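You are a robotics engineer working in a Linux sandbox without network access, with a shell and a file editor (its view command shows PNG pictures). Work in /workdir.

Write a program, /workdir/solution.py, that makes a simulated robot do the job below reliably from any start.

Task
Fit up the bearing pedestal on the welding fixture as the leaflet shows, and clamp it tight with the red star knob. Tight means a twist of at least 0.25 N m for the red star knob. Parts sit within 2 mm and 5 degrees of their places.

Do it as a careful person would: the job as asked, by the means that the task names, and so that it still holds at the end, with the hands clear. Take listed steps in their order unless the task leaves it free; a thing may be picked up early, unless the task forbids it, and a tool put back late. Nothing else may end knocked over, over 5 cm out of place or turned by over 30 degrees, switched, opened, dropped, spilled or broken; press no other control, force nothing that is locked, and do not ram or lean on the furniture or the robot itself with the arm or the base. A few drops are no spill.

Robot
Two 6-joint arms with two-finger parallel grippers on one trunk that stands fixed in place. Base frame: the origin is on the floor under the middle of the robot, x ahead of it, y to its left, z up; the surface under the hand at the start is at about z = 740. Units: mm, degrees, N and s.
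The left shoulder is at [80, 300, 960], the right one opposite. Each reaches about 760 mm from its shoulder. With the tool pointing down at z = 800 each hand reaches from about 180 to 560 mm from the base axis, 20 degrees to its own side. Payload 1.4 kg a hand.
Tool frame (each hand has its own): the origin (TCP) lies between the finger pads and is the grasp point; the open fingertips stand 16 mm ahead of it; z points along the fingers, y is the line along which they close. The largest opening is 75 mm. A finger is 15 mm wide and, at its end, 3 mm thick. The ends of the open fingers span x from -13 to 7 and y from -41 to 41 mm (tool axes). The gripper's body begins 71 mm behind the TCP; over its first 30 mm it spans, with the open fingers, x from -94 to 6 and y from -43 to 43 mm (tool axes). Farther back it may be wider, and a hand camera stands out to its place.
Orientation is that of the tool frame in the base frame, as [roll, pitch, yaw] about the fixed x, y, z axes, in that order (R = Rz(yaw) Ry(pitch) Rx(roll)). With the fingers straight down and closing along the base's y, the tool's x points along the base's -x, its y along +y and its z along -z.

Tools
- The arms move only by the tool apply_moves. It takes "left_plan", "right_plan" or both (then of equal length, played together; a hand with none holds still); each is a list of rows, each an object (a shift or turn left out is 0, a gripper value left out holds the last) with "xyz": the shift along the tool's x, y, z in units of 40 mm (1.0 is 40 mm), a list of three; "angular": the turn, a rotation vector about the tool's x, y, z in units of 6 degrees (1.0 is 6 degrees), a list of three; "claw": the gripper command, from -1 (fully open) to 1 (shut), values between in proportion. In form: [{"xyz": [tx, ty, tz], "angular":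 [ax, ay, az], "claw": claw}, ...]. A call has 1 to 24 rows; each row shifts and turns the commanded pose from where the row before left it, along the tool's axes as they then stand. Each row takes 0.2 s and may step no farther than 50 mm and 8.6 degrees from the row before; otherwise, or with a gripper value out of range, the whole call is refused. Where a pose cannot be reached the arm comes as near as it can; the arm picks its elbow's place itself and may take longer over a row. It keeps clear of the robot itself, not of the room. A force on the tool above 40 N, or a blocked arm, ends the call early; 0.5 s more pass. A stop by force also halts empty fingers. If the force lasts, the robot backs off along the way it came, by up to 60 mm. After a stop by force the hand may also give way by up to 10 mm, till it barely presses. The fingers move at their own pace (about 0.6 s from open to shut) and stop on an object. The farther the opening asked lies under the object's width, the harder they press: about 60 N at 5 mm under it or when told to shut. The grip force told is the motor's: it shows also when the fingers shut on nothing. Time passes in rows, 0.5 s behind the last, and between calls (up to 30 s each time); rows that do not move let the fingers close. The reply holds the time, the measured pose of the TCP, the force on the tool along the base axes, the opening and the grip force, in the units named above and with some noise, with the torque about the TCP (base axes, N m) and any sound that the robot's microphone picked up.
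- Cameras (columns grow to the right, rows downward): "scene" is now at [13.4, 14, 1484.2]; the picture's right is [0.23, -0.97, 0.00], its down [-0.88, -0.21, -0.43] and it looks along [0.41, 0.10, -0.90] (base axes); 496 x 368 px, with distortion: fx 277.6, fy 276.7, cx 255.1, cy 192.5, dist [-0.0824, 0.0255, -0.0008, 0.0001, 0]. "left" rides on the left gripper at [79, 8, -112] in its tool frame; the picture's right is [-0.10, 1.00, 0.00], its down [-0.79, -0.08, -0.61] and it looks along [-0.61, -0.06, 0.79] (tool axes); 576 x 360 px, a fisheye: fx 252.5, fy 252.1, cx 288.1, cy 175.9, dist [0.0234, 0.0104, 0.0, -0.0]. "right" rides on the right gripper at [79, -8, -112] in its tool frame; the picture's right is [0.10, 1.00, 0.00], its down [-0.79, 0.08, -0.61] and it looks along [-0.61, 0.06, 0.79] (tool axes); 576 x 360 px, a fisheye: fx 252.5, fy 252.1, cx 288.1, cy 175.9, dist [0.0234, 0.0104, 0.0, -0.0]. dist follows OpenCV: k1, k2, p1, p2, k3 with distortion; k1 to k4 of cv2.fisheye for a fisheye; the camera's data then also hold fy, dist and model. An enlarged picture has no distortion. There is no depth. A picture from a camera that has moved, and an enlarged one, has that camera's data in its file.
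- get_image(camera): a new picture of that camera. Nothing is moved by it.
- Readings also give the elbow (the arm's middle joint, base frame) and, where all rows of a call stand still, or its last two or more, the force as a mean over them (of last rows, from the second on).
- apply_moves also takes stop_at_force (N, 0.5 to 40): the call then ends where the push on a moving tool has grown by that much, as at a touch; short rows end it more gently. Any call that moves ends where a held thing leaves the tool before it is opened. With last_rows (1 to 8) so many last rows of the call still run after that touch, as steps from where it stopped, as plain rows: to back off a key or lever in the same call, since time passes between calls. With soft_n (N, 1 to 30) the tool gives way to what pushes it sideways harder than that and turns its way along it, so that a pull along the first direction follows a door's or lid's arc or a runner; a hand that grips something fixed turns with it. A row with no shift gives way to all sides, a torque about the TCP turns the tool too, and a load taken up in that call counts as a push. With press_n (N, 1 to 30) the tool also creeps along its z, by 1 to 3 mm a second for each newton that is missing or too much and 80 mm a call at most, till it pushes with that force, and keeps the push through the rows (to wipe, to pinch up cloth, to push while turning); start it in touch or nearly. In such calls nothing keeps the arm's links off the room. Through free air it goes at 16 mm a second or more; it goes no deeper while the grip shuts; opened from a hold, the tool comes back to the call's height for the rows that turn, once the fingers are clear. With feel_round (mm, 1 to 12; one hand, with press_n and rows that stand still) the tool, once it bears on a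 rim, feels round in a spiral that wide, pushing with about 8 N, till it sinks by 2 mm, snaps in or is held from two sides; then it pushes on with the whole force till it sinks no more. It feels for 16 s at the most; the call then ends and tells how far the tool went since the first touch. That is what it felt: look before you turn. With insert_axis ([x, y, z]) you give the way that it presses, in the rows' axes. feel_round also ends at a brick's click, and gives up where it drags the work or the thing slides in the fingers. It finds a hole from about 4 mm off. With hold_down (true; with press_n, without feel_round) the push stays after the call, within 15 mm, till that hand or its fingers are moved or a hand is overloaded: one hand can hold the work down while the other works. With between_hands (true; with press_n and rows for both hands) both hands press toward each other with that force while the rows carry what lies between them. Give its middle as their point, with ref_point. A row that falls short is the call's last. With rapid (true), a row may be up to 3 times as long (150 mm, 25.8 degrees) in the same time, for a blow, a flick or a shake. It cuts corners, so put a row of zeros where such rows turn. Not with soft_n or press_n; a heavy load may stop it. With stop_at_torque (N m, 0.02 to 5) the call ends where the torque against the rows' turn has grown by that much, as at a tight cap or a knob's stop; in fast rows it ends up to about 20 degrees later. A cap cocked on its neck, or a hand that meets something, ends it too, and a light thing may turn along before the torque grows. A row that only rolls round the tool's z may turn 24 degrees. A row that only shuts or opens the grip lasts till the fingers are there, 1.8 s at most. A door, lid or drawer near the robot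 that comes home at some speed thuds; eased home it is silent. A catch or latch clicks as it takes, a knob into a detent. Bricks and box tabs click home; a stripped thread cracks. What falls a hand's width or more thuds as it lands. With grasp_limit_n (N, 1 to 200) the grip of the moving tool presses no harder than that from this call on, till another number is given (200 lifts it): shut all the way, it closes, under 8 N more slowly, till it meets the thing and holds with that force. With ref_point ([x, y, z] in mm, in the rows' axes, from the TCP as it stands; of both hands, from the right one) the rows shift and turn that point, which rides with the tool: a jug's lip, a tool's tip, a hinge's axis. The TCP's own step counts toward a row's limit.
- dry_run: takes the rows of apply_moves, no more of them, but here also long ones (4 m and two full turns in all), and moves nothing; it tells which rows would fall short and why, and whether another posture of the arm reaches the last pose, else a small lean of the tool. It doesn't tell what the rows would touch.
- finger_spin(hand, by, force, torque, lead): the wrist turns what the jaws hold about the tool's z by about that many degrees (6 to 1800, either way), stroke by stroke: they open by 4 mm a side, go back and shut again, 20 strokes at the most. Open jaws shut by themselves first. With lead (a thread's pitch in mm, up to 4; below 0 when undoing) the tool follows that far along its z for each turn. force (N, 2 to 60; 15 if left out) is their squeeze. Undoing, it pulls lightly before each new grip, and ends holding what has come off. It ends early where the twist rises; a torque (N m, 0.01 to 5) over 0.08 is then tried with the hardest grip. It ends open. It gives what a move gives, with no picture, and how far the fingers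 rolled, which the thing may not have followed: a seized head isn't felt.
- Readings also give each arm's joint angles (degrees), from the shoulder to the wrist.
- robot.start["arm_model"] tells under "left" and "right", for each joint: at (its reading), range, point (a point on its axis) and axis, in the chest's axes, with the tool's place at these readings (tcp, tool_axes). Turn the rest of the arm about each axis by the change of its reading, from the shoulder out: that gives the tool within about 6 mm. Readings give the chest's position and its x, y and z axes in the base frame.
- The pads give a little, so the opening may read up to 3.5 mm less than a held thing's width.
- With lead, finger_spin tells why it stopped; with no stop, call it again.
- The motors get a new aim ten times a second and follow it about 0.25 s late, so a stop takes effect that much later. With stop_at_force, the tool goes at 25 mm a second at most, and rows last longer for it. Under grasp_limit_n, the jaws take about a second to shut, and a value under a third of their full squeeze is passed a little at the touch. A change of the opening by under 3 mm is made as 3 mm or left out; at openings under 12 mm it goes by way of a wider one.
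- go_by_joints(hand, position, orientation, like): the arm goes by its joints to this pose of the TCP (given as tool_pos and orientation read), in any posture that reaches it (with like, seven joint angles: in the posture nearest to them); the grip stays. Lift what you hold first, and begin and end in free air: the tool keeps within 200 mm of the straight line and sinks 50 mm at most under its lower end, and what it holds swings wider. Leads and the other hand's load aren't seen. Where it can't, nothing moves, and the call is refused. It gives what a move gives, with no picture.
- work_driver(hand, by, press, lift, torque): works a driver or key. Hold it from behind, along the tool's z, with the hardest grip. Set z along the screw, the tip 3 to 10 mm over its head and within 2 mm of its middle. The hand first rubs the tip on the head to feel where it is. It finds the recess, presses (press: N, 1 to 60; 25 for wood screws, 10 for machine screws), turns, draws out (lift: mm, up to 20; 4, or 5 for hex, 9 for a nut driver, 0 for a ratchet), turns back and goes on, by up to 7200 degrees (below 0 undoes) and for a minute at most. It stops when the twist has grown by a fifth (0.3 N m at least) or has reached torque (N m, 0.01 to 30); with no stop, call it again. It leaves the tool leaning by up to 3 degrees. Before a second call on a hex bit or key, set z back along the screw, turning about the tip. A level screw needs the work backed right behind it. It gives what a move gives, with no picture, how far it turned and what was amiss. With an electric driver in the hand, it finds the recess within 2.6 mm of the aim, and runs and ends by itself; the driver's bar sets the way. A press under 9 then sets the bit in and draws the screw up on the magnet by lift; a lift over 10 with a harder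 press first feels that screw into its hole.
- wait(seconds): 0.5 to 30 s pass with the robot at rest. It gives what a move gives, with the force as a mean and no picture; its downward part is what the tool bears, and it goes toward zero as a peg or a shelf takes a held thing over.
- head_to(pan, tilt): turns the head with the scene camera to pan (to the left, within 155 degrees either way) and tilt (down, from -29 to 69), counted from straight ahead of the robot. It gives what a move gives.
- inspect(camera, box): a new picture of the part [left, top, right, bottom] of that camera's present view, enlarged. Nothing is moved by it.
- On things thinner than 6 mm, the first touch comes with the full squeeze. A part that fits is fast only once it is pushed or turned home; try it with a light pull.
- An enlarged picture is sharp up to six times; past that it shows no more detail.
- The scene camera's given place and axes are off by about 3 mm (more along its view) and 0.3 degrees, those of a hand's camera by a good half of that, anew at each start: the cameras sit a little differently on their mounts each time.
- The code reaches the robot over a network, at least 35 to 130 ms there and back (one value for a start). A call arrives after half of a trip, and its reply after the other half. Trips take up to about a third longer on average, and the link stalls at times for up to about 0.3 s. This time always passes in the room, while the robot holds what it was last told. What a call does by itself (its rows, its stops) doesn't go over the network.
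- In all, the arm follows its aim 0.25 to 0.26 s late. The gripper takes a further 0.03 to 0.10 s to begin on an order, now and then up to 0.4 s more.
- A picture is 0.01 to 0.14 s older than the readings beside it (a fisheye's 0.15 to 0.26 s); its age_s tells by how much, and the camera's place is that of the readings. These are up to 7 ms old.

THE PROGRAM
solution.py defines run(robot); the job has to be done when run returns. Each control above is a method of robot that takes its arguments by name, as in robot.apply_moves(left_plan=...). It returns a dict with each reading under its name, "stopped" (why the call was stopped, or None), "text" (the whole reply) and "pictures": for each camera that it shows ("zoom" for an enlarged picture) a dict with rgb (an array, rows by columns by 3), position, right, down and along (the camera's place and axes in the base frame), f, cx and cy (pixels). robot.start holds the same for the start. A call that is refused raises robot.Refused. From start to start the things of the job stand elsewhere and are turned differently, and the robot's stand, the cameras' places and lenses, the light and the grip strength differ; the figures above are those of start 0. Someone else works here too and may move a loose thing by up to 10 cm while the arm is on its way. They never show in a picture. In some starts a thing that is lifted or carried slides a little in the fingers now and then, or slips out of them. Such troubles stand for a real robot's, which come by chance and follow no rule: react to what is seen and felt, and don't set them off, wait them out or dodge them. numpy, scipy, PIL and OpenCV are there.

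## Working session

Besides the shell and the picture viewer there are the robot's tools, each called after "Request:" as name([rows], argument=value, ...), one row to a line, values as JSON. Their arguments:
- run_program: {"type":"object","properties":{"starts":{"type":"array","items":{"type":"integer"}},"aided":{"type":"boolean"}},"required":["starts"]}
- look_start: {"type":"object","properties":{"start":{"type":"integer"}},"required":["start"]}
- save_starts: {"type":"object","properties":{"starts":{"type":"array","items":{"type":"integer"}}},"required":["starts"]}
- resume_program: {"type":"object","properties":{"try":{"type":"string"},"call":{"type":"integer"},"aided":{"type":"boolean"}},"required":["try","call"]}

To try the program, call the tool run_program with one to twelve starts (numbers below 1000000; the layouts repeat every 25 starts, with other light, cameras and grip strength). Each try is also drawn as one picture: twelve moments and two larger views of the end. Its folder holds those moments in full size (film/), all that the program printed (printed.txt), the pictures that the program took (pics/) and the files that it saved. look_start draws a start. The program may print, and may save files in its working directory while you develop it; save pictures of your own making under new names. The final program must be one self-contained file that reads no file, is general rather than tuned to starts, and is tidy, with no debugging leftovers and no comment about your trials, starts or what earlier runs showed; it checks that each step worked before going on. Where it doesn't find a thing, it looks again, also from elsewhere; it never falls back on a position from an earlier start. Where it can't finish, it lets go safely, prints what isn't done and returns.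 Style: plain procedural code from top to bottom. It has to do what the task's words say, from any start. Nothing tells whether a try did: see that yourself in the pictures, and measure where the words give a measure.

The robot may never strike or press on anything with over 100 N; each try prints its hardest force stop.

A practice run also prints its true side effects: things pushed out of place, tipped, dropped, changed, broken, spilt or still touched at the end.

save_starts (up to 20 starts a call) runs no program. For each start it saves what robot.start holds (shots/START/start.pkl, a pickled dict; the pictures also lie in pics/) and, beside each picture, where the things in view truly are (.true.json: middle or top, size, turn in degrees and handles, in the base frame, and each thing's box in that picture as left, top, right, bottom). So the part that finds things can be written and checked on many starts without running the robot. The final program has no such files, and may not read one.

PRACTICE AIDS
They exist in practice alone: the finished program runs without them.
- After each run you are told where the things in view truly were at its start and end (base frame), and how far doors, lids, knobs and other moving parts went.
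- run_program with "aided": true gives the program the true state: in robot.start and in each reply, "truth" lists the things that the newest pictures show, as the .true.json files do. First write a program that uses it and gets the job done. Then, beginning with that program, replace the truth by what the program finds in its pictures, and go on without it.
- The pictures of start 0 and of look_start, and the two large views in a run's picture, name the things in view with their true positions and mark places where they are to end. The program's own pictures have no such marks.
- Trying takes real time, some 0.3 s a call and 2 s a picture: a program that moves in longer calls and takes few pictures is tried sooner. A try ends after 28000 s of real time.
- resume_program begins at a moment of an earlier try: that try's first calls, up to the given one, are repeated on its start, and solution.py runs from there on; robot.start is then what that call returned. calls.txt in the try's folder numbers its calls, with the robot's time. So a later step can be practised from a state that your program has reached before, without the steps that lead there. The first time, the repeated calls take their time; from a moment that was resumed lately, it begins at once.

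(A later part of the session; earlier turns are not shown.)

```bash
cd /workdir/dev && cat track.py find.py plan.py
```

```text
# ---------------------------------------------------------------- keeping track
# One Kalman filter holds where the things are and how each arm's readings err: the set of its
# base, the offsets of its joints, and a small rest that changes as it moves. The fixture, as
# the scene camera first shows it, defines the frame.

BASE_DOUBT = [9, 7, 5, 0.7, 0.7, 0.9]
JOINT_DOUBT = [0.8, 0.8, 1.0, 2.5, 2.5, 3.0]
REST_DOUBT = np.array([0.8, 0.8, 0.8, 0.2, 0.2, 0.2])
BACKLASH = np.array([0.155, 0.05, 0.015, 0.03, 0.1, 0.055])
FIT_DOUBT = np.diag([0.12, 0.12, 0.12, 0.08, 0.08, 0.08]) ** 2
SLOT = {hand: slice(18 * k, 18 * k + 18) for k, hand in enumerate(SIDE)}
SLOT.update({name: slice(36 + 6 * k, 42 + 6 * k) for k, name in enumerate(THINGS)})

arms = {}
where = {}
doubt = np.zeros((36 + 6 * len(THINGS),) * 2)


def set_doubt(name, spread):
    doubt[SLOT[name]] = doubt[:, SLOT[name]] = 0
    doubt[SLOT[name], SLOT[name]] = spread


def roundly(name, spread):
    """The covariance without the turn that does not show on a round thing."""
    keep = np.r_[np.ones(5), PERIOD[name] > 0]
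    return spread * np.outer(keep, keep)


def believe(name, T, spread):
    """Notes a thing's pose: in the tool's frame while a hand holds it."""
    where[name] = T
    set_doubt(name, roundly(name, spread))


def reading_in(reply, hand):
    return pose(reply[hand + "_tool_pos"], Rotation.from_euler("xyz", reply[hand + "_orientation"], degrees=True).as_matrix())


def begin_tracking(start):
    where.clear()
    for hand in SIDE:
        reading = reading_in(start, hand)
        mount = inv(reading) @ camera_pose(start["pictures"][hand])
        arms[hand] = dict(joints=joints_for(hand, reading)[0], error=np.zeros(18), mount=mount,
                          lens=start["pictures"][hand], holds=None, parked=False, aim=None, slack=np.zeros(6))
        set_doubt(hand, np.diag(np.r_[BASE_DOUBT, JOINT_DOUBT, REST_DOUBT]) ** 2)
    take_in(start)


def take_in(reply, ways=None):
    """Notes a reply's readings; ways holds the joint readings that a hand was led through."""
    for hand, arm in arms.items():
        q = joints_for(hand, reading_in(reply, hand))[0]
        way = (ways or {}).get(hand, [q])
        for step in np.diff([arm["joints"], *(way + (q - way[-1]))], axis=0):
            arm["slack"] = np.clip(arm["slack"] - step, -BACKLASH, BACKLASH)
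        kept = np.exp(-norm(q - arm["joints"]) / 40 - 0.03)
        rest = slice(SLOT[hand].stop - 6, SLOT[hand].stop)
        arm["error"][12:] *= kept
        doubt[rest] *= kept
        doubt[:, rest] *= kept
        doubt[rest, rest] += np.diag((1 - kept**2) * REST_DOUBT**2)
        arm.update(joints=q, opening=reply[hand + "_opening"], torque=np.array(reply[hand + "_torque"]),
                   force=np.array(reply.get(hand + "_mean force", reply[hand + "_ft_force"])))


def base_error(hand, error):
    shoulder = pose((60, 300 * SIDE[hand], 960))
    return nudged(shoulder, error[:6]) @ inv(shoulder)


def true_tool(hand, q=None, error=None):
    """Where the tool truly is at these joint readings; by default at the present ones."""
    q = arms[hand]["joints"] + arms[hand]["slack"] if q is None else q
    error = arms[hand]["error"] if error is None else error
    return nudged(base_error(hand, error) @ tool_at(hand, q + error[6:12]), error[12:])


def joints_to_reach(hand, T):
    """Joint readings that truly bring the tool to these poses, and their room to the limits."""
    error = arms[hand]["error"]
    return joints_for(hand, inv(base_error(hand, error)) @ T @ inv(nudged(np.eye(4), error[12:])), error[6:12])


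def true_camera(hand, error=None):
    return true_tool(hand, error=error) @ arms[hand]["mount"]


def place_of(name):
    for hand, arm in arms.items():
        if arm["holds"] == name:
            return true_tool(hand) @ where[name]
    return where[name]


def solids_except(*names):
    return [solid for name in where if name not in names for solid in placed(MODEL[name], place_of(name))]


def screens_for(name, eye):
    """Everything that may hide a thing, in the frame of a camera."""
    hands = [solid for hand, arm in arms.items() if not arm["parked"]
             for solid in placed(fingers(arm["opening"]) + CARRIAGE, true_tool(hand))]
    return placed(solids_except(name) + hands + STAND, inv(eye))


def shown(hand, name, eye, screens):
    """The part of a thing's edges that a hand's camera would see from there."""
    seen_as = inv(eye) @ place_of(name)
    free, whole = (len(visible_edges(arms[hand]["lens"], MODEL[name], seen_as, s, margin=m)[0])
                   for s, m in ((screens, 3), ((), -1000)))
    return free / max(whole, 1)


def observe(hand, name, pics, upset=None):
    """Fits a thing in a hand camera's pictures and updates the filter. Tells whether it is there; None if hidden.

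    upset is the covariance of a move that the thing may have made since it was last seen."""
    arm, eye = arms[hand], true_camera(hand)
    guess, screens = inv(eye) @ place_of(name), screens_for(name, eye)
    if shown(hand, name, eye, screens) < 0.15:
        return None
    H = np.zeros((6, len(doubt)))
    H[:, SLOT[name]] = np.eye(6)
    if arm["holds"] != name:
        H[:, SLOT[hand]] = np.transpose([100 * step_between(guess, inv(true_camera(hand, arm["error"] + d)) @ where[name])
                                         for d in 0.01 * np.eye(18)])
    spread, moved = H @ doubt @ H.T + FIT_DOUBT, np.zeros((6, 6))
    seen_as, info, share = locate(pics, MODEL[name], guess, spread, screens)
    for scale, fair in ((1, 1.0), (4, 0.68)):
        if upset is not None and share < fair:
            again = locate(pics, MODEL[name], guess, spread + scale * roundly(name, upset), screens)
            if again[2] > share + 0.02 * scale:
                (seen_as, info, share), moved = again, scale * roundly(name, upset)
    say('  see', hand, name, round(share, 2), step_between(guess, seen_as), 'UP' * int(moved.any()), hush=len(pics) < 2)
    if share < 0.5:
        return False
    spread += moved
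    doubt[SLOT[name], SLOT[name]] += moved
    gain = doubt @ H.T @ np.linalg.inv(spread)
    change = gain @ step_between(guess, seen_as)
    doubt[:] -= gain @ (spread - np.linalg.inv(np.linalg.inv(spread) + info)) @ gain.T
    for other in arms:
        arms[other]["error"] += change[SLOT[other]]
    for other in where:
        where[other] = nudged(where[other], change[SLOT[other]])
    return True
# ---------------------------------------------------------------- finding things on the table


def corners_of(solid):
    return solid["edges"][:, :6].reshape(-1, 3)


def stitched(tiles, f=900.0):
    """Enlarged pictures from one place, joined into one."""
    rims = np.array([[(u - t["cx"]) / t["f"], (v - t["cy"]) / t["f"]]
                     for t in tiles for u, v in ((0, 0), t["rgb"].shape[1::-1])]) * f
    low, size = rims.min(0), np.ptp(rims, axis=0).astype(int)
    rgb = np.zeros((size[1], size[0], 3), np.uint8)
    for t in tiles:
        k = f / t["f"]
        shift = np.array([[k, 0, -k * t["cx"] - low[0]], [0, k, -k * t["cy"] - low[1]]])
        cv2.warpAffine(t["rgb"], shift, tuple(size), rgb, cv2.INTER_LINEAR, cv2.BORDER_TRANSPARENT)
    return dict(rgb=rgb, f=f, cx=-low[0], cy=-low[1])


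def likeness(pic, colour):
    """How much each pixel looks like that colour, taking the commonest one for the table's grey."""
    if "hues" not in pic:
        logs = np.log(cv2.blur(pic["rgb"], (3, 3)).astype(np.float32) + 4)
        logs -= np.median(logs[pic["rgb"].any(2)], 0)
        pic["hues"] = logs @ np.float32([[1, 0, 0], [-1, 1, 1], [0, -1, 0]])
    return np.exp(-0.5 * (((pic["hues"] - np.float32(colour[0])) / np.float32(colour[1])) ** 2).sum(2))


def uncovered(pic, screens):
    """Mask of the pixels that these solids, given in the camera's frame, leave free."""
    free = np.ones(pic["rgb"].shape[:2], np.uint8)
    for P in map(corners_of, screens):
        if P[:, 2].min() > 10:
            cv2.fillConvexPoly(free, cv2.convexHull(np.round(project(pic, P)).astype(np.int32)), 0)
    return free


def height_at(heights, P):
    i, j = ((P[..., k] - MAP_CORNER[k] + 0.5).astype(int).clip(0, MAP_SIZE[k] - 1) for k in (0, 1))
    return heights[i, j]


def centred(model, attitude):
    """The model's pose in that attitude with its middle over the origin and its lowest point at height 0."""
    corners = np.vstack([corners_of(solid) for solid in model])
    x, y, _ = carry(attitude, (corners.min(0) + corners.max(0)) / 2)
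    return pose((-x, -y, -carry(attitude, corners)[:, 2].min())) @ attitude


def settled(points, spots, heights, slack):
    """Lets a body down on the map at each spot. Gives the places where it is then borne on all sides of its middle."""
    gaps = points[:, 2] - height_at(heights, spots[:, None] + points[:, :2])
    level = np.maximum(-gaps.min(1), TABLE)
    borne = (gaps + level[:, None] < slack).astype(np.float32) @ (points[:, :2] @ circle(1, n=8).T > -4).astype(np.float32)
    return np.column_stack([spots, level])[borne.all(1)]


def likely_spots(pic, eye, colour, size, step, area, heights, free):
    """The places in an area where the picture shows edges or that colour."""
    x, y = np.meshgrid(np.arange(*area[0], step), np.arange(*area[1], step))
    P = np.dstack([x, y, x])
    P[..., 2] = height_at(heights, P) + 10
    at = project(pic, carry(inv(eye), P)).astype(np.float32)
    signs = (likeness(pic, colour) + 0.5 * edge_maps(pic, 3).max(0).clip(0)) * free
    patch = cv2.GaussianBlur(cv2.remap(signs.astype(np.float32), at, None, cv2.INTER_LINEAR), (0, 0), size / step / 5).ravel()
    best = np.argsort(-patch)[:4000]
    return P.reshape(-1, 3)[best[patch[best] > 0.02], :2]


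def distinct(finds, size, count):
    """So many of the best finds, each a tuple from its merit to its pose, that differ clearly from one another."""
    kept = []
    for find in sorted(finds, key=lambda find: -find[0]):
        if len(kept) < count and all(norm(gap(find[-1], other[-1]) / np.repeat((size / 4, 20), 3)) > 1 for other in kept):
            kept.append(find)
    return kept


def find(pic, eye, model, colour, period, attitudes, area, heights, screens, free):
    """Fits of a model that rests on the map within an area, the best first: each with its merit and its pose."""
    size = np.ptp(np.vstack([corners_of(solid) for solid in model]), axis=0).max()
    step = np.clip(size / 22, 2, 6)
    spots = likely_spots(pic, eye, colour, size, step, area, heights, free)
    maps, tint = edge_maps(pic, round(step)) * free, cv2.GaussianBlur(likeness(pic, colour) * free, (0, 0), size / 6)
    span = norm(eye[:3, 3] - (*np.mean(area, 1), TABLE)) * size / 100
    guesses, body = [], edge_points(model, size / 12)
    for attitude in attitudes:
        level, found = abs(attitude[2, 2]) > 0.999, []
        for yaw in np.arange(0, max(period, 1) if level else 360, np.degrees(2.5 * step / size)):
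            lying = flat_pose(0, 0, 0, yaw) @ centred(model, attitude)
            places = settled(carry(lying, body), spots, heights, size / 14)
            districts = np.round((places[:, :2] - np.mean(area, 1)) / span) @ (100, 1)
            for here in (places[districts == district] for district in np.unique(districts)):
                seen_as = inv(eye) @ pose(here.mean(0)) @ lying
                points, along = (a[::len(a) // 70 + 1] for a in visible_edges(pic, model, seen_as, (), size / 25, -999)[:2])
                P = carry(seen_as, points) + ((here - here.mean(0)) @ eye[:3, :3])[:, None]
                at = project(pic, P)
                u, v = at.mean(1).astype(int).clip(0, np.array(tint.shape[::-1]) - 1).T
                score = edge_score(maps, at, across(pic, seen_as, points, along)[1]) + 0.15 * tint[v, u]
                found.append((score.max(), tint[v, u][score.argmax()], pose(here[score.argmax()]) @ lying))
        guesses += distinct(found, size, 4 if len(attitudes) < 9 else 2)
    fits = []
    for _, strength, T in sorted(guesses, key=lambda guess: -guess[0])[:25]:
        tilt = 0.3 if len(attitudes) == 1 else 5
        spread = spread_of((step, step, 1 + tilt / 4), (tilt, tilt, 4), pose(np.mean(body, 0), T[:3, :3].T))
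        seen_as, _, share = locate([pic], model, inv(eye) @ T, spread, screens)
        fits.append((share + 0.5 * min(strength, 0.3), eye @ seen_as))
    return sorted(fits, key=lambda fit: -fit[0])
# ---------------------------------------------------------------- planning

MAP_CORNER, MAP_SIZE = np.array([-200.0, -1000.0]), (1200, 2000)
LIFT = 45.0


def upper_faces(solid):
    """The corners of a solid, or, where its outline stands on end, those of each face that looks up."""
    if abs(solid["into"][2, 2]) > 0.3:
        return [corners_of(solid)]
    e = solid["edges"]
    depth = solid["into"][2, :3] * (solid["hi"][2] - solid["lo"][2] + 0.3)
    rims = e[(e[:, 8] > 0.05) & (np.abs(e[:, 9:12] @ unit(depth)) > 0.99)]
    return [np.array([a, b, a - inward, b - inward])
            for a, b, inward in zip(rims[:, :3], rims[:, 3:6], rims[:, 9:12] * norm(depth))]


def height_map(*left_out):
    """The height of everything that stands on the bench, in cells of one millimetre."""
    heights = np.full(MAP_SIZE, TABLE, np.float32)
    held = [arm["holds"] for arm in arms.values()]
    solids = solids_except(*left_out, *held) + STAND_BERTH + (placed(FITTINGS, where["fixture"]) if "fixture" in where else [])
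    for P in sorted((face for solid in solids for face in upper_faces(solid)), key=lambda P: P[:, 2].max()):
        cells = np.round(P[:, :2] - MAP_CORNER).astype(np.int32)
        cv2.fillConvexPoly(heights, cv2.convexHull(cells[:, ::-1].copy()), float(P[:, 2].max()))
    return heights


def widened(heights, margin):
    return cv2.dilate(heights, cv2.getStructuringElement(cv2.MORPH_ELLIPSE, (2 * margin + 1, 2 * margin + 1)))


def headroom(heights, poses, points):
    """For each tool pose, how far the lowest of its points keeps above the map."""
    P = points @ poses[:, :3, :3].transpose(0, 2, 1).astype(np.float32) + poses[:, None, :3, 3].astype(np.float32)
    return (P[..., 2] - height_at(heights, P)).min(1)


def grips(at, heading, width, tips, tilts, cost=0.0, plays=(8, 3), rolls=(0,)):
    """Ways to pinch a part at a point, with the fingertips reaching down to the height tips."""
    z = np.arange(16, -25, -0.5)
    x0, x1 = finger_section(z)[:2]
    outline = np.column_stack([np.r_[x0, x1, np.linspace(x0[0], x1[0], 20)], np.zeros(2 * len(z) + 20), np.r_[z, z, [16] * 20]])
    found = []
    for tilt in tilts:
        swung = carry(tool_pose((0, 0, 0), 0, tilt), outline)
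        rise = swung[:, 2].min() + at[2] - tips
        band = swung[np.abs(swung[:, 2] - rise) < 0.6, 0]
        level = tool_pose((-(band.min() + band.max()) / 2, 0, -rise), 0, tilt)
        found += [dict(tool=flat_pose(*at, heading) @ pose(R=turn((roll, 0, 0))) @ level, width=width, tips=tips,
                       opening=min(width + 2 * play, 75), cost=cost + ((tilt - 10) / 25) ** 2 + 0.7 * k + abs(roll) / 2)
                  for k, play in enumerate(plays) for roll in rolls]
    return found


FORWARD, ANY_TILT = range(0, 51, 5), range(-30, 51, 5)
PIN_GRIPS = grips((0, 0, 23), 0, 24, 18.5, FORWARD) + grips((0, 0, 34), 0, 12, 28, FORWARD, 2)
SIDE_PLATE_GRIPS = grips((0, 0, 48), 90, 47, 42, FORWARD, plays=(1.5,))
WEB_GRIPS = ([g for tips in (35, 38, 40) for g in grips((0, 0, tips / 2 + 24), 0, 6, tips, ANY_TILT, 3 + (tips - 35) / 4, (3.3,))]
             + grips((0, 0, 38), 90, 58, 26, ANY_TILT, 0, (6,)))


def plate_grips(offsets):
    return [g for x in offsets for tips, cost, rolls in ((-7, 0, (0, -6, 6)), (1, 2, (0,)))
            for g in grips((x, 0, 3.5), 0, 58, tips, ANY_TILT, cost + abs(x) / 25, (7,), rolls)]


GRIPS = {
    "first pin": PIN_GRIPS, "second pin": PIN_GRIPS, "foot plate": plate_grips((-56, -48, -17, -10, 0, 10, 17, 48, 56)),
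    "first side plate": SIDE_PLATE_GRIPS, "second side plate": SIDE_PLATE_GRIPS,
    "first web": WEB_GRIPS, "second web": WEB_GRIPS, "top plate": plate_grips((-10, 0, 10)),
    "boss": grips((0, 0, 15), 0, 34, 7.5, FORWARD) + grips((0, 0, 18), 0, 34, 14, FORWARD, 2),
    "pad": grips((0, 0, 6.5), 0, 40, 2, FORWARD),
    "knob": grips((0, 0, 19.5), 0, 42, 7, FORWARD, plays=(12, 6)) + grips((0, 0, 22), 0, 42, 15, FORWARD, 2, (12, 6)),
}
# Grips that are good enough to fetch a part out of a corner or from afar.
FETCHING_GRIPS = {"top plate": grips((24, 0, 3.5), 90, 32, 1, FORWARD, 2, (3,)),
                  "pad": grips((6, 0, 7), 0, 40, 4, FORWARD, 2, (2,)),
                  "knob": [g for heading, width in ((0, 42), (30, 46.6))
                           for g in grips((0, 0, 22), heading, width, 15, range(0, 61, 5), 3, (6, 2.5))]}
# The heights over its seat at which a part meets a rim that it has to get past.
RIMS = {"first pin": [16.6], "second pin": [16.6], "foot plate": [STUD_TOP - 10, 17.4], "first side plate": [5.5],
        "second side plate": [5.5], "first web": [48, 23.8], "second web": [48, 23.8], "top plate": [STUD_TOP - 64, 5.5],
        "boss": [STUD_TOP - 65.4, 5.3], "pad": [STUD_TOP - 86.5], "knob": [STUD_TOP - 96.4]}
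# The parts that guide another one, from a height over its seat downward.
SIDE_PLATES = {"first side plate": 48, "second side plate": 48}
HOSTS = {"first side plate": {"foot plate": 6}, "second side plate": {"foot plate": 6}, "first web": SIDE_PLATES,
         "second web": SIDE_PLATES, "top plate": SIDE_PLATES, "boss": {"top plate": 6}}


ALL_ROUND = np.array([flat_pose(0, 0, 0, yaw) for yaw in range(0, 360, 10)])


def alike(name):
    """The turns that leave a part looking the same."""
    return ALL_ROUND[::PERIOD[name] // 10 or 1]


def clearance_maps(name):
    heights = height_map(name)
    return widened(heights, 1), widened(heights, 6)


def access(hand, part_poses, options, rise, maps, tip=8.0):
    """The cost of each grip on the part in each of its poses: infinite where the hand cannot get there.

    The hand must also reach the pose that is higher by rise, for which it may tip by some degrees."""
    tools = part_poses[:, None] @ np.array([g["tool"] for g in options])
    upright, leaning = (joints_to_reach(hand, tipped(hand, raised(tools, rise), a))[1] for a in (0.0, tip))
    room = np.minimum(joints_to_reach(hand, tools)[1], np.maximum(upright, np.minimum(leaning, 2.1)))
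    cost = np.where(room > 2, 12 / (np.abs(room) + 2) + np.clip(2 - upright, 0, 30) / 10, np.inf)
    openings = np.array([g["opening"] for g in options])
    for opening in set(openings):
        k = np.isfinite(cost) & (openings == opening)
        if k.any():
            tight, wide = (headroom(heights, tools[k], hand_points(opening)) for heights in maps)
            cost[k] += np.where(tight > 0.4, 1.5 * (wide < 0.4), np.inf)
    return cost


def seat_access(hand, name, options, maps):
    """The poses that a part may have in its seat, and the cost of each grip there."""
    seats = where["fixture"] @ SEATS[name] @ (ALL_ROUND if name == "knob" else alike(name))
    cost = access(hand, seats, options, RIMS[name][0] + 10, maps, 8.0 if name in ("foot plate", "top plate") else 1.5)
    if name == "knob":
        cost = np.max([np.roll(cost, k, 0) for k in range(7)], 0)
    return seats, cost


def best_transfer(name, options, maps, stop=None):
    """The cheapest way for one hand to take a part to its seat, or to a stop on the table, without letting go."""
    best = dict(cost=np.inf)
    turns = alike(name)
    for hand in SIDE:
        take = access(hand, where[name] @ turns, options, LIFT, maps)
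        if stop is None:
            targets, put = seat_access(hand, name, options, maps)
        else:
            targets, put = stop @ turns, access(hand, stop @ turns, options, LIFT, maps)
        total = take.min(0) + put.min(0) + [g["cost"] for g in options]
        k = total.argmin()
        if total[k] < best["cost"]:
            turned = turns[take[:, k].argmin()]
            best = dict(options[k], cost=total[k], hand=hand, tool=turned @ options[k]["tool"],
                        target=targets[put[:, k].argmin()] @ inv(turned), direct=stop is None)
    return best


def stops_for(name, heights):
    """Poses on the bare table, well within reach, where there is room for a part."""
    radius = max(norm(corners_of(solid)[:, :2], axis=1).max() for solid in MODEL[name])
    room = cv2.distanceTransform((heights <= TABLE).astype(np.uint8), cv2.DIST_L2, 5)
    return np.array([flat_pose(x, y, TABLE, yaw) for x in range(260, 561, 30) for y in range(-300, 301, 30)
                     if room[int(x - MAP_CORNER[0]), int(y - MAP_CORNER[1])] > radius + 15
                     for yaw in np.arange(0, PERIOD[name] or 1, 20)])


def plan_transfer(name):
    """How to take a part to its seat, or else to a place on the table from where that can be done."""
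    maps = clearance_maps(name)
    best = best_transfer(name, GRIPS[name], maps)
    if best["cost"] < 9 or name in HOMES["rack"]:
        return best
    options, turns = GRIPS[name] + FETCHING_GRIPS.get(name, []), alike(name)
    stops = stops_for(name, maps[0])
    total = np.zeros(len(stops))
    for first_leg, choice in ((True, options), (False, GRIPS[name])):
        costs = np.full(len(stops), np.inf)
        for hand in SIDE:
            end = access(hand, where[name] @ turns, choice, LIFT, maps) if first_leg else seat_access(hand, name, choice, maps)[1]
            fixed = end.min(0) + [g["cost"] for g in choice]
            usable = [k for k in np.argsort(fixed) if np.isfinite(fixed[k]) and choice[k]["tips"] > 0][:6]
            if usable:
                free = access(hand, (stops[:, None] @ turns).reshape(-1, 4, 4), [choice[k] for k in usable], LIFT, maps)
                costs = np.minimum(costs, (free + fixed[usable]).reshape(len(stops), -1).min(1))
        total += costs
    return best_transfer(name, options, maps, stops[total.argmin()]) if total.min() + 2 < best["cost"] else best


def resting_place(hand):
    """Where a hand can set down what it holds: a plate's own place in its holder, or else the bare table."""
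    name = arms[hand]["holds"]
    maps = clearance_maps(name)
    homes = [where[holder] @ HOMES[holder][name] for holder in HOMES if name in HOMES[holder] and holder in where]
    grip = dict(arms[hand]["grip"], tool=inv(where[name]))
    for places in (homes, [] if name in HOMES["rack"] else stops_for(name, maps[0])):
        if len(places):
            poses = (np.array(places)[:, None] @ alike(name)).reshape(-1, 4, 4)
            cost = access(hand, poses, [grip], 20, maps)[:, 0]
            if np.isfinite(cost.min()):
                return poses[cost.argmin()]
    return None
```

```bash
cd /workdir/dev && cat move.py seek.py job.py
```

```text
# ---------------------------------------------------------------- moving and looking

STILL = [{}, {}]
JOINT_STEPS = np.array([6, 4, 4, 6, 7, 8])
# Ways in which a thing may have moved unseen: along what it stands on, anyhow, and over the edge of its tabs.
SHOVED = spread_of((3, 3, 0.1), (0.1, 0.1, 3))
UNSETTLED = spread_of(2.0, 3.0)
LEANING = spread_of(0.1, (6, 0.1, 0.1), pose((0, 0, 5.5)))


class Setback(Exception):
    """A step did not work out."""


def aim_of(hand):
    """The joint readings that the arm would show if nothing held it back."""
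    return arms[hand]["joints"] if arms[hand]["aim"] is None else arms[hand]["aim"]


def steer(robot, hand, way, touching=False, **options):
    """Takes the arm's aim through these joint readings and lets it come to rest. Tells why it stopped early."""
    tools = [tool_at(hand, q) for q in [aim_of(hand), *way]]
    steps = [step_between(A, B) for A, B in zip(tools, tools[1:])]
    rows = [{"xyz": (s[:3] / 40).tolist(), "angular": (s[3:] / 6).tolist()} for s in steps]
    for k in range(0, len(rows), 22):
        last = k + 22 >= len(rows)
        reply = robot.apply_moves(**{hand + "_plan": rows[k:k + 22] + STILL * last}, **options)
        take_in(reply, None if reply["stopped"] else {hand: way[k:k + 22]})
        if reply["stopped"]:
            break
    arms[hand].update(aim=way[-1] if touching and not reply["stopped"] else None, parked=False)
    return reply["stopped"]


def leaned(hand, T, point=np.eye(4)):
    """A pose for a frame that rides with the tool, tipped outward as far as the arm needs to reach it."""
    tries = tipped(hand, T, np.arange(30.0))
    room = joints_to_reach(hand, tries @ inv(point))[1]
    return tries[np.argmax(np.minimum(room, 2.0) - 0.01 * np.arange(30))]


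def line_between(A, B, pace):
    """Poses along a straight line from A to B, so many millimetres apart."""
    d = gap(A, B)
    n = int(max(norm(d[:3]) / pace, norm(d[3:]) / 5)) + 1
    return [shifted(A, d * k / n) for k in range(1, n + 1)]


def line_to(hand, goals, pace):
    """Joint readings that take the arm's aim straight to each goal in turn."""
    corners = [true_tool(hand, aim_of(hand)), *goals]
    poses = [leaned(hand, T) for A, B in zip(corners, corners[1:]) for T in line_between(A, B, pace)]
    return list(joints_to_reach(hand, np.array(poses))[0])


def eased(hand, way, pace=30.0):
    """The way on from the arm's aim, cut into rows that start and end gently."""
    way = np.array([aim_of(hand), *way])
    tools = [tool_at(hand, q) for q in way]
    steps = np.array([gap(A, B) for A, B in zip(tools, tools[1:])])
    effort = np.max([norm(steps[:, :3], axis=1) / pace, norm(steps[:, 3:], axis=1) / 6.5,
                     (np.abs(np.diff(way, axis=0)) / JOINT_STEPS).max(1)], axis=0)
    done, marks = np.r_[0, np.cumsum(effort + 1e-6)], [0.0]
    while marks[-1] < done[-1]:
        marks.append(marks[-1] + min(1, 0.5 + 0.4 * marks[-1], 0.25 + 0.25 * (done[-1] - marks[-1])))
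    return list(np.column_stack([np.interp(marks[1:], done, column) for column in way.T]))


def glide(robot, hand, goal, pace=10.0):
    if steer(robot, hand, eased(hand, line_to(hand, [goal], 5), pace)):
        raise Setback(f"the {hand} hand met something")


def set_opening(robot, hand, opening, **options):
    take_in(robot.apply_moves(**{hand + "_plan": [{"claw": float(1 - opening / 37.5)}] + STILL}, **options))


def travel(robot, hand, goal, opening=None):
    """Goes straight up, across at a height that clears everything, and straight down to the goal."""
    arm, start = arms[hand], true_tool(hand)
    if opening is None and norm(gap(start, goal)[[0, 1, 3, 4, 5]]) < 12:
        return glide(robot, hand, goal)
    heights = np.maximum(widened(height_map(), 14), TABLE + 50)
    points = hand_points(round(max(arm["opening"], opening or 0)))
    if arm["holds"]:
        e = np.vstack([solid["edges"] for solid in placed(MODEL[arm["holds"]], where[arm["holds"]])])
        points = np.vstack([points, e[:, :3], (e[:, :3] + e[:, 3:6]) / 2])
    crossings = []
    for level in np.arange(min(start[2, 3], goal[2, 3]), 1060, 12):
        up, over = (raised(T, max(level - T[2, 3], 0)) for T in (start, goal))
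        ends = [joints_to_reach(hand, leaned(hand, T))[0].clip(JOINT_LOW + 2, JOINT_HIGH - 2) for T in (up, over)]
        way = np.linspace(*ends, int(np.abs(ends[1] - ends[0]).max() / 2) + 2)
        crossings.append((headroom(heights, np.array([true_tool(hand, q) for q in way]), points).min(), up, way))
        if crossings[-1][0] > 18:
            break
    _, up, way = max(crossings, key=lambda crossing: crossing[0])
    if up[2, 3] > start[2, 3] + 3:
        glide(robot, hand, up, 20)
    if opening is not None:
        set_opening(robot, hand, opening)
    if steer(robot, hand, eased(hand, way)):
        raise Setback(f"the {hand} arm was stopped on its way")
    if norm(gap(true_tool(hand), goal)[:3]) > 6:
        glide(robot, hand, goal, 14)


def park(robot, hand):
    if not arms[hand]["parked"]:
        travel(robot, hand, tool_pose((90, 640 * SIDE[hand], 1000), 85 * SIDE[hand], 10))
        arms[hand]["parked"] = True


def close_up(robot, camera, lens, eye, points):
    """An enlarged picture of these points."""
    uv = project(lens, carry(inv(eye), points))
    size = np.array(lens["rgb"].shape[1::-1]) - 1.0
    middle, half = (uv.min(0) + uv.max(0)) / 2, np.maximum(np.ptp(uv, axis=0) / 2, 45)
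    middle = middle.clip(45, size - 45)
    box = np.r_[np.maximum(middle - half, 0), np.minimum(middle + half, size)]
    return robot.inspect(camera=camera, box=box.round().tolist())["pictures"]["zoom"]


def outline_of(name, T, margin):
    P = carry(T, np.vstack([corners_of(solid) for solid in MODEL[name]]))
    return np.vstack([P + d for d in margin * np.vstack([np.eye(3), -np.eye(3)])])


def faces(hand, name):
    """Whether a thing is near, and well within the view of that hand's camera."""
    P = carry(inv(true_camera(hand)), place_of(name)[:3, 3])
    return norm(P) < 450 and P[2] > 0.5 * norm(P) and abs(P[1]) < 0.7 * norm(P)


def look(robot, hand, upsets=None, focus=None):
    """Takes pictures with a hand's camera and fits the large things in view, then those named in upsets.

    Each name comes with the way in which the thing may have moved. Tells for each whether it is there."""
    arm = arms[hand]
    for _ in range(2):
        pics = [robot.get_image(camera=hand)["pictures"][hand]]
        found = [observe(hand, name, pics) for name in ("fixture", "rack") if name in where and faces(hand, name)]
        if any(found) or False not in found:
            break
        take_in(robot.wait(seconds=0.5))
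    if not upsets:
        return {}
    if focus is None:
        focus = np.vstack([outline_of(name, place_of(name), 10) for name in upsets])
    pics.insert(0, close_up(robot, hand, arm["lens"], true_camera(hand), focus))
    if arm["holds"] in upsets:
        name = arm["holds"]
        doubt[SLOT[name], SLOT[name]] += roundly(name, spread_of(0.2, (0.3, 0.7, 0.3), inv(where[name])))
    return {name: observe(hand, name, pics, upset) for name, upset in upsets.items()}


def sliding(name):
    """How a held part may have moved: slid down, and swung about the line between the fingers."""
    return spread_of((0.7, 0.7, 4), 1.0) + spread_of(1.0, (1, 5, 1), inv(where[name]))


def viewpoints(hands, points, solids):
    """Hands and tool poses from which a camera shows most of these points: the best from each of several sides."""
    spot, heights, views = points.mean(0), widened(height_map(), 15), {}
    for hand, swing, tilt, distance in itertools.product(hands, (0, -60, 60), (0, -20, 20), (110, 150, 200, 260)):
        heading = np.degrees(np.arctan2(spot[1] - 300 * SIDE[hand], spot[0] - 60))
        ahead = pose((0, 0, distance))
        T = leaned(hand, tool_pose(spot, heading + swing, tilt), ahead) @ inv(ahead)
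        if joints_to_reach(hand, T)[1] > 1 and headroom(heights, T[None], hand_points(75))[0] > 25:
            eye = T @ arms[hand]["mount"]
            steep = -unit(spot - eye[:3, 3])[2]
            merit = 1 - hidden(solids + STAND, eye[:3, 3], points).mean() - distance / 500 - 2 * abs(steep - 0.93)
            views[hand, swing] = max(views.get((hand, swing), (-np.inf,)), (merit, hand, T), key=lambda view: view[0])
    return [view[1:] for view in sorted(views.values(), key=lambda view: -view[0])]


def take_view(robot, hand, T):
    park(robot, OTHER[hand])
    travel(robot, hand, T, 75)


def make_out(robot, hand, name, upset):
    """Looks at a thing that is not held, if need be from another side. Forgets it if it is not there."""
    if look(robot, hand, {name: upset})[name]:
        return
    for _, T in viewpoints([hand], carry(where[name], edge_points(MODEL[name], 10)), solids_except(name))[:2]:
        travel(robot, hand, T)
        if look(robot, hand, {name: upset})[name]:
            return
    del where[name]
    raise Setback(f"the {name} is not where it was")


def calibrate(robot, hand):
    """Finds the camera's mount from the fingers, and the arm's errors from views of the fixture."""
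    arm = arms[hand]
    set_opening(robot, hand, 60)
    shoulder = np.array([60, 300 * SIDE[hand], 950])
    toward = (where["fixture"][:3, 3] - shoulder) * (1, 1, 0)
    heading = np.degrees(np.arctan2(toward[1], toward[0]))
    for k, (back, swing, tilt) in enumerate(((170, 0, 15), (110, -40, 30), (110, 40, 0))):
        spot = shoulder + unit(toward) * min(norm(toward) - back, 420 + 2 * tilt)
        travel(robot, hand, tool_pose(spot, heading + swing, tilt))
        if k == 0:
            tips = carry(true_tool(hand), [(0, -50, 25), (0, 50, 25), (0, -50, -25), (0, 50, -25)])
            pic = close_up(robot, hand, arm["lens"], true_camera(hand), tips)
            seen_as, _, share = locate([pic], fingers(arm["opening"])[:5] + fingers(arm["opening"])[6:11], inv(arm["mount"]),
                                       spread_of(2.2, 0.12, arm["mount"]), placed(CARRIAGE, inv(arm["mount"])))
            if share > 0.4:
                arm["mount"] = inv(seen_as)
        look(robot, hand)
# ---------------------------------------------------------------- looking for things

AREA = ((200, 720), (-660, 560))


def survey(robot):
    """A sharp picture of the whole work area from the head, and the camera's pose."""
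    for hand in SIDE:
        park(robot, hand)
    take_in(robot.head_to(pan=0, tilt=58))
    lens = robot.get_image(camera="scene")["pictures"]["scene"]
    eye = camera_pose(lens)
    tiles = [close_up(robot, "scene", lens, eye, [(x + a, y + b, TABLE) for a in (-155, 155) for b in (-225, 225)])
             for x in (330, 590) for y in (360, -50, -460)]
    return stitched(tiles), eye


def spot(name, pic, eye):
    """Looks for a thing in a picture and notes where it stands, with the plates that wait in it."""
    waiting = {part: home for part, home in HOMES.get(name, {}).items() if part not in where}
    model = MODEL[name] + [solid for part, home in waiting.items() for solid in placed(MODEL[part], home)]
    level = FIXTURE_HEIGHT if name == "fixture" else 0.0
    merit, T = find_on_table(pic, eye, model, COLOUR[name], PERIOD[name], pose((0, 0, level)), solids_except(), AREA)
    say('spot', name, round(merit, 2), None if T is None else np.r_[T[:3, 3], yaw_of(T)])
    if merit > 0.72:
        yaw = (yaw_of(T) + 180) % 180 - 180 if name == "fixture" else yaw_of(T)
        T = flat_pose(T[0, 3], T[1, 3], TABLE + level, yaw)
        believe(name, T, spread_of((3, 3, 0.4), (0.1, 0.1, 1.5)) * (name != "fixture"))
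        for part, home in waiting.items():
            believe(part, T @ home, spread_of((3, 3, 0.4), (2.5 if name == "rack" else 0.1, 0.1, 1.5)))


def find_everything(robot):
    pic, eye = survey(robot)
    for name in ("fixture", "rack", "rest", "pin holder", "tip holder", "tray", "knob", "pad", "first pin", "second pin", "boss"):
        spot(name, pic, eye)


def seek(robot, name):
    pic, eye = survey(robot)
    spot(name, pic, eye)
    if name not in where:
        raise Setback(f"the {name} is nowhere to be seen")
# ---------------------------------------------------------------- handling the parts

# How far the arm gives, unseen by its readings, for each newton that presses on the tool.
GIVE = 0.12


def height_over(T, target):
    return T[2, 3] - target[2, 3]


def line_up(robot, hand, point, goal, tolerance):
    """Brings a frame that rides with the tool to its goal, going by the readings."""
    goal = leaned(hand, goal, point)
    for _ in range(4):
        miss = gap(true_tool(hand) @ point, goal)
        if norm(miss[:2]) < tolerance and abs(miss[2]) < 1.5 and norm(miss[3:]) < 1.2:
            break
        glide(robot, hand, shifted(true_tool(hand, aim_of(hand)) @ point, miss) @ inv(point), 6)


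def work_down(robot, hand, point, target, rim, bottom, pecks=()):
    """Lowers a frame that rides with the tool past a rim to a height over its target. Tells whether it got there.

    Where it catches, it is lifted and tried again a little to the side, once for each number in pecks."""
    arm, pecks, idle, way = arms[hand], list(pecks), 0, []
    lead = gap(true_tool(hand) @ point, true_tool(hand, aim_of(hand)) @ point)
    height, aimed_at, limit = height_over(true_tool(hand) @ point, target), target, 5.0

    def tool_for(level):
        return shifted(leaned(hand, raised(aimed_at, level), point), lead) @ inv(point)

    for _ in range(40):
        level = max(height - (6 if height > rim - 3 or idle else 10), bottom - 0.5 - 2 * idle)
        if steer(robot, hand, line_to(hand, [*way, tool_for(level)], 2.5), touching=True):
            raise Setback(f"the {hand} hand was stopped on its way down")
        now, push, way = true_tool(hand) @ point, arm["force"][2], []
        before, height = height, height_over(now, target) + GIVE * max(push, 0)
        idle = idle + 1 if height > before - 1.5 else 0
        caught = push > limit or idle > 2
        miss = gap(now, leaned(hand, raised(aimed_at, height_over(now, target)), point))
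        say('    down', round(height, 1), 'done' if height < bottom + (2.5 if caught or idle else 1.2) else f'stuck {int(caught)}', 'miss', miss[[0, 1, 5]], 'lead', lead[:3], 'F', arm['force'])
        if height < bottom + (2.5 if caught or idle else 1.2):
            return True
        if caught and not pecks:
            break
        if caught:
            way.append(tool_for(height + 9))
        lead = (lead + np.r_[0.7 * miss[:2], 0 if caught else 0.8 * (level - height), 0.5 * miss[3:]]).clip(-7, 7)
        if caught:
            k, idle, limit = pecks.pop(0), 0, limit + 1.5
            aimed_at = pose(0.65 * np.sqrt(k) * np.array([np.cos(2.4 * k), np.sin(2.4 * k), 0])) @ target
            way.append(tool_for(height + 9))
    return False


def take_hold(robot, name, plan):
    hand, arm = plan["hand"], arms[plan["hand"]]
    set_opening(robot, hand, 0)
    say('gripped', name, arm['opening'], gap(true_tool(hand), where[name] @ plan["tool"]))
    if not 0.6 * plan["width"] < arm["opening"] < plan["width"] + 3:
        raise Setback(f"the fingers missed the {name}")
    held = inv(true_tool(hand)) @ where[name]
    arm.update(holds=name, grip=dict(plan, width=arm["opening"]))
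    believe(name, held, spread_of(1.5, (1.5, 3, 1.5), inv(held)))


def let_go(robot, hand):
    """Eases a firm push, and opens the fingers."""
    arm, name = arms[hand], arms[hand]["holds"]
    if arm["force"][2] > 8:
        eased_off = raised(true_tool(hand, aim_of(hand)), min(arm["force"][2] / 2 - 2.5, 5))
        steer(robot, hand, line_to(hand, [eased_off], 3))
    T = place_of(name)
    set_opening(robot, hand, arm["grip"]["opening"])
    arm.update(holds=None, aim=None)
    believe(name, T, spread_of(1.0, 1.0))


def check_grip(robot, hand, others=None, focus=None):
    """Looks at how a part lies in the hand, and at other things."""
    name = arms[hand]["holds"]
    found = look(robot, hand, {**(others or {}), name: sliding(name)}, focus)
    if found[name] is False and not look(robot, hand, {name: sliding(name)})[name]:
        raise Setback(f"the {name} does not show in the hand")


def pick(robot, name, plan):
    hand, grip = plan["hand"], plan["tool"]
    top = np.vstack([corners_of(solid) for solid in MODEL[name]])[:, 2].max() - plan["tips"]
    park(robot, OTHER[hand])
    travel(robot, hand, raised(where[name] @ grip, LIFT), plan["opening"])
    make_out(robot, hand, name, SHOVED)
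    travel(robot, hand, raised(where[name] @ grip, top + 14))
    for attempt in range(3):
        if look(robot, hand, {name: SHOVED})[name] is False:
            raise Setback(f"the {name} has moved")
        work_down(robot, hand, np.eye(4), where[name] @ grip, top, top + 4)
        if work_down(robot, hand, np.eye(4), where[name] @ grip, top, 0, range(2 * attempt, 2 * attempt + 2)):
            break
        glide(robot, hand, raised(where[name] @ grip, top + 14))
    else:
        raise Setback(f"the fingers did not get round the {name}")
    line_up(robot, hand, np.eye(4), where[name] @ grip, 2.0)
    take_hold(robot, name, plan)
    glide(robot, hand, raised(true_tool(hand), LIFT), 6)
    check_grip(robot, hand)


def misfit(name):
    """How far a part is from its seat: sideways, in height, and in degrees."""
    miss = inv(where["fixture"] @ SEATS[name]) @ place_of(name)
    askew = abs((yaw_of(miss) + 90) % 180 - 90) if PERIOD[name] == 180 else 0.0
    return np.array([norm(miss[:2, 3]), abs(miss[2, 3]), max(lean_of(miss), askew)])


def seated(name):
    return name in where and (misfit(name) < (4.5, 2.5, 4.5)).all()


def seat_of(name, height):
    """A part's seat, as the parts that take it up at that height really stand."""
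    seat = where["fixture"] @ SEATS[name]
    hosts = [host for host, below in HOSTS.get(name, {}).items() if height <= below]
    seen = [gap(seat, min((where[host] @ T @ inv(SEATS[host]) @ SEATS[name] for T in alike(host)),
                          key=lambda T: norm(gap(seat, T)))) for host in hosts]
    return shifted(seat, np.mean(seen, 0) * (1, 1, 0, 0, 0, 1)) if seen else seat


def sight(robot, name, plan, rim):
    """Looks at a held part over a rim on the way to its seat, and tells its pose in that seat."""
    focus = np.vstack([outline_of(name, T, 8) for T in (place_of(name), raised(seat_of(name, rim), rim - 5))])
    hosts = {host: LEANING if host in SIDE_PLATES else None for host in HOSTS.get(name, {})}
    check_grip(robot, plan["hand"], {"fixture": None, **hosts}, focus)
    for host in hosts:
        if host in SIDE_PLATES and name == "first web" and not seated(host):
            raise Setback(f"the {host} leans")
    target = seat_of(name, rim) @ inv(where["fixture"] @ SEATS[name]) @ plan["target"]
    say('  over', name, rim, gap(place_of(name), raised(target, rim)))
    return target


def come_over(robot, name, plan, rim):
    """Brings a held part down to just over a rim, and tells its pose in its seat."""
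    target = sight(robot, name, plan, rim)
    if height_over(place_of(name), target) < rim + 7:
        return target
    work_down(robot, plan["hand"], where[name], target, rim, rim + 4.5)
    return sight(robot, name, plan, rim)


def withdraw(robot, hand):
    """Lets go, rises, and looks at how the part stands."""
    name = arms[hand]["holds"]
    let_go(robot, hand)
    glide(robot, hand, raised(true_tool(hand), LIFT), 5)
    make_out(robot, hand, name, UNSETTLED + LEANING * (name in SIDE_PLATES))


def put_in(robot, name, plan):
    hand, rims = plan["hand"], RIMS[name]
    travel(robot, hand, raised(plan["target"], rims[0] + 16) @ inv(where[name]))
    for rim, bottom in zip(rims, [r + 4.5 for r in rims[1:]] + [0]):
        for attempt in range(6):
            target = come_over(robot, name, plan, rim)
            if work_down(robot, hand, where[name], target, rim, bottom, range(3 * attempt, 3 * attempt + 3)):
                if bottom > 0:
                    break
                check_grip(robot, hand, {"fixture": None})
                if height_over(place_of(name), target) < 3:
                    break
            glide(robot, hand, raised(true_tool(hand), 13), 5)
        else:
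            raise Setback(f"the {name} would not go in")
    withdraw(robot, hand)


def put_down(robot, hand, target):
    """Sets a held part on the table, on the rest, or into its slot in the rack."""
    name = arms[hand]["holds"]
    slot = 14.0 if name in HOMES["rack"] else 0.0
    travel(robot, hand, raised(target, slot + 18) @ inv(where[name]))
    check_grip(robot, hand)
    work_down(robot, hand, where[name], target, slot, slot + 5)
    work_down(robot, hand, where[name], target, slot, -1.5, range(12 if slot else 0))
    withdraw(robot, hand)
```

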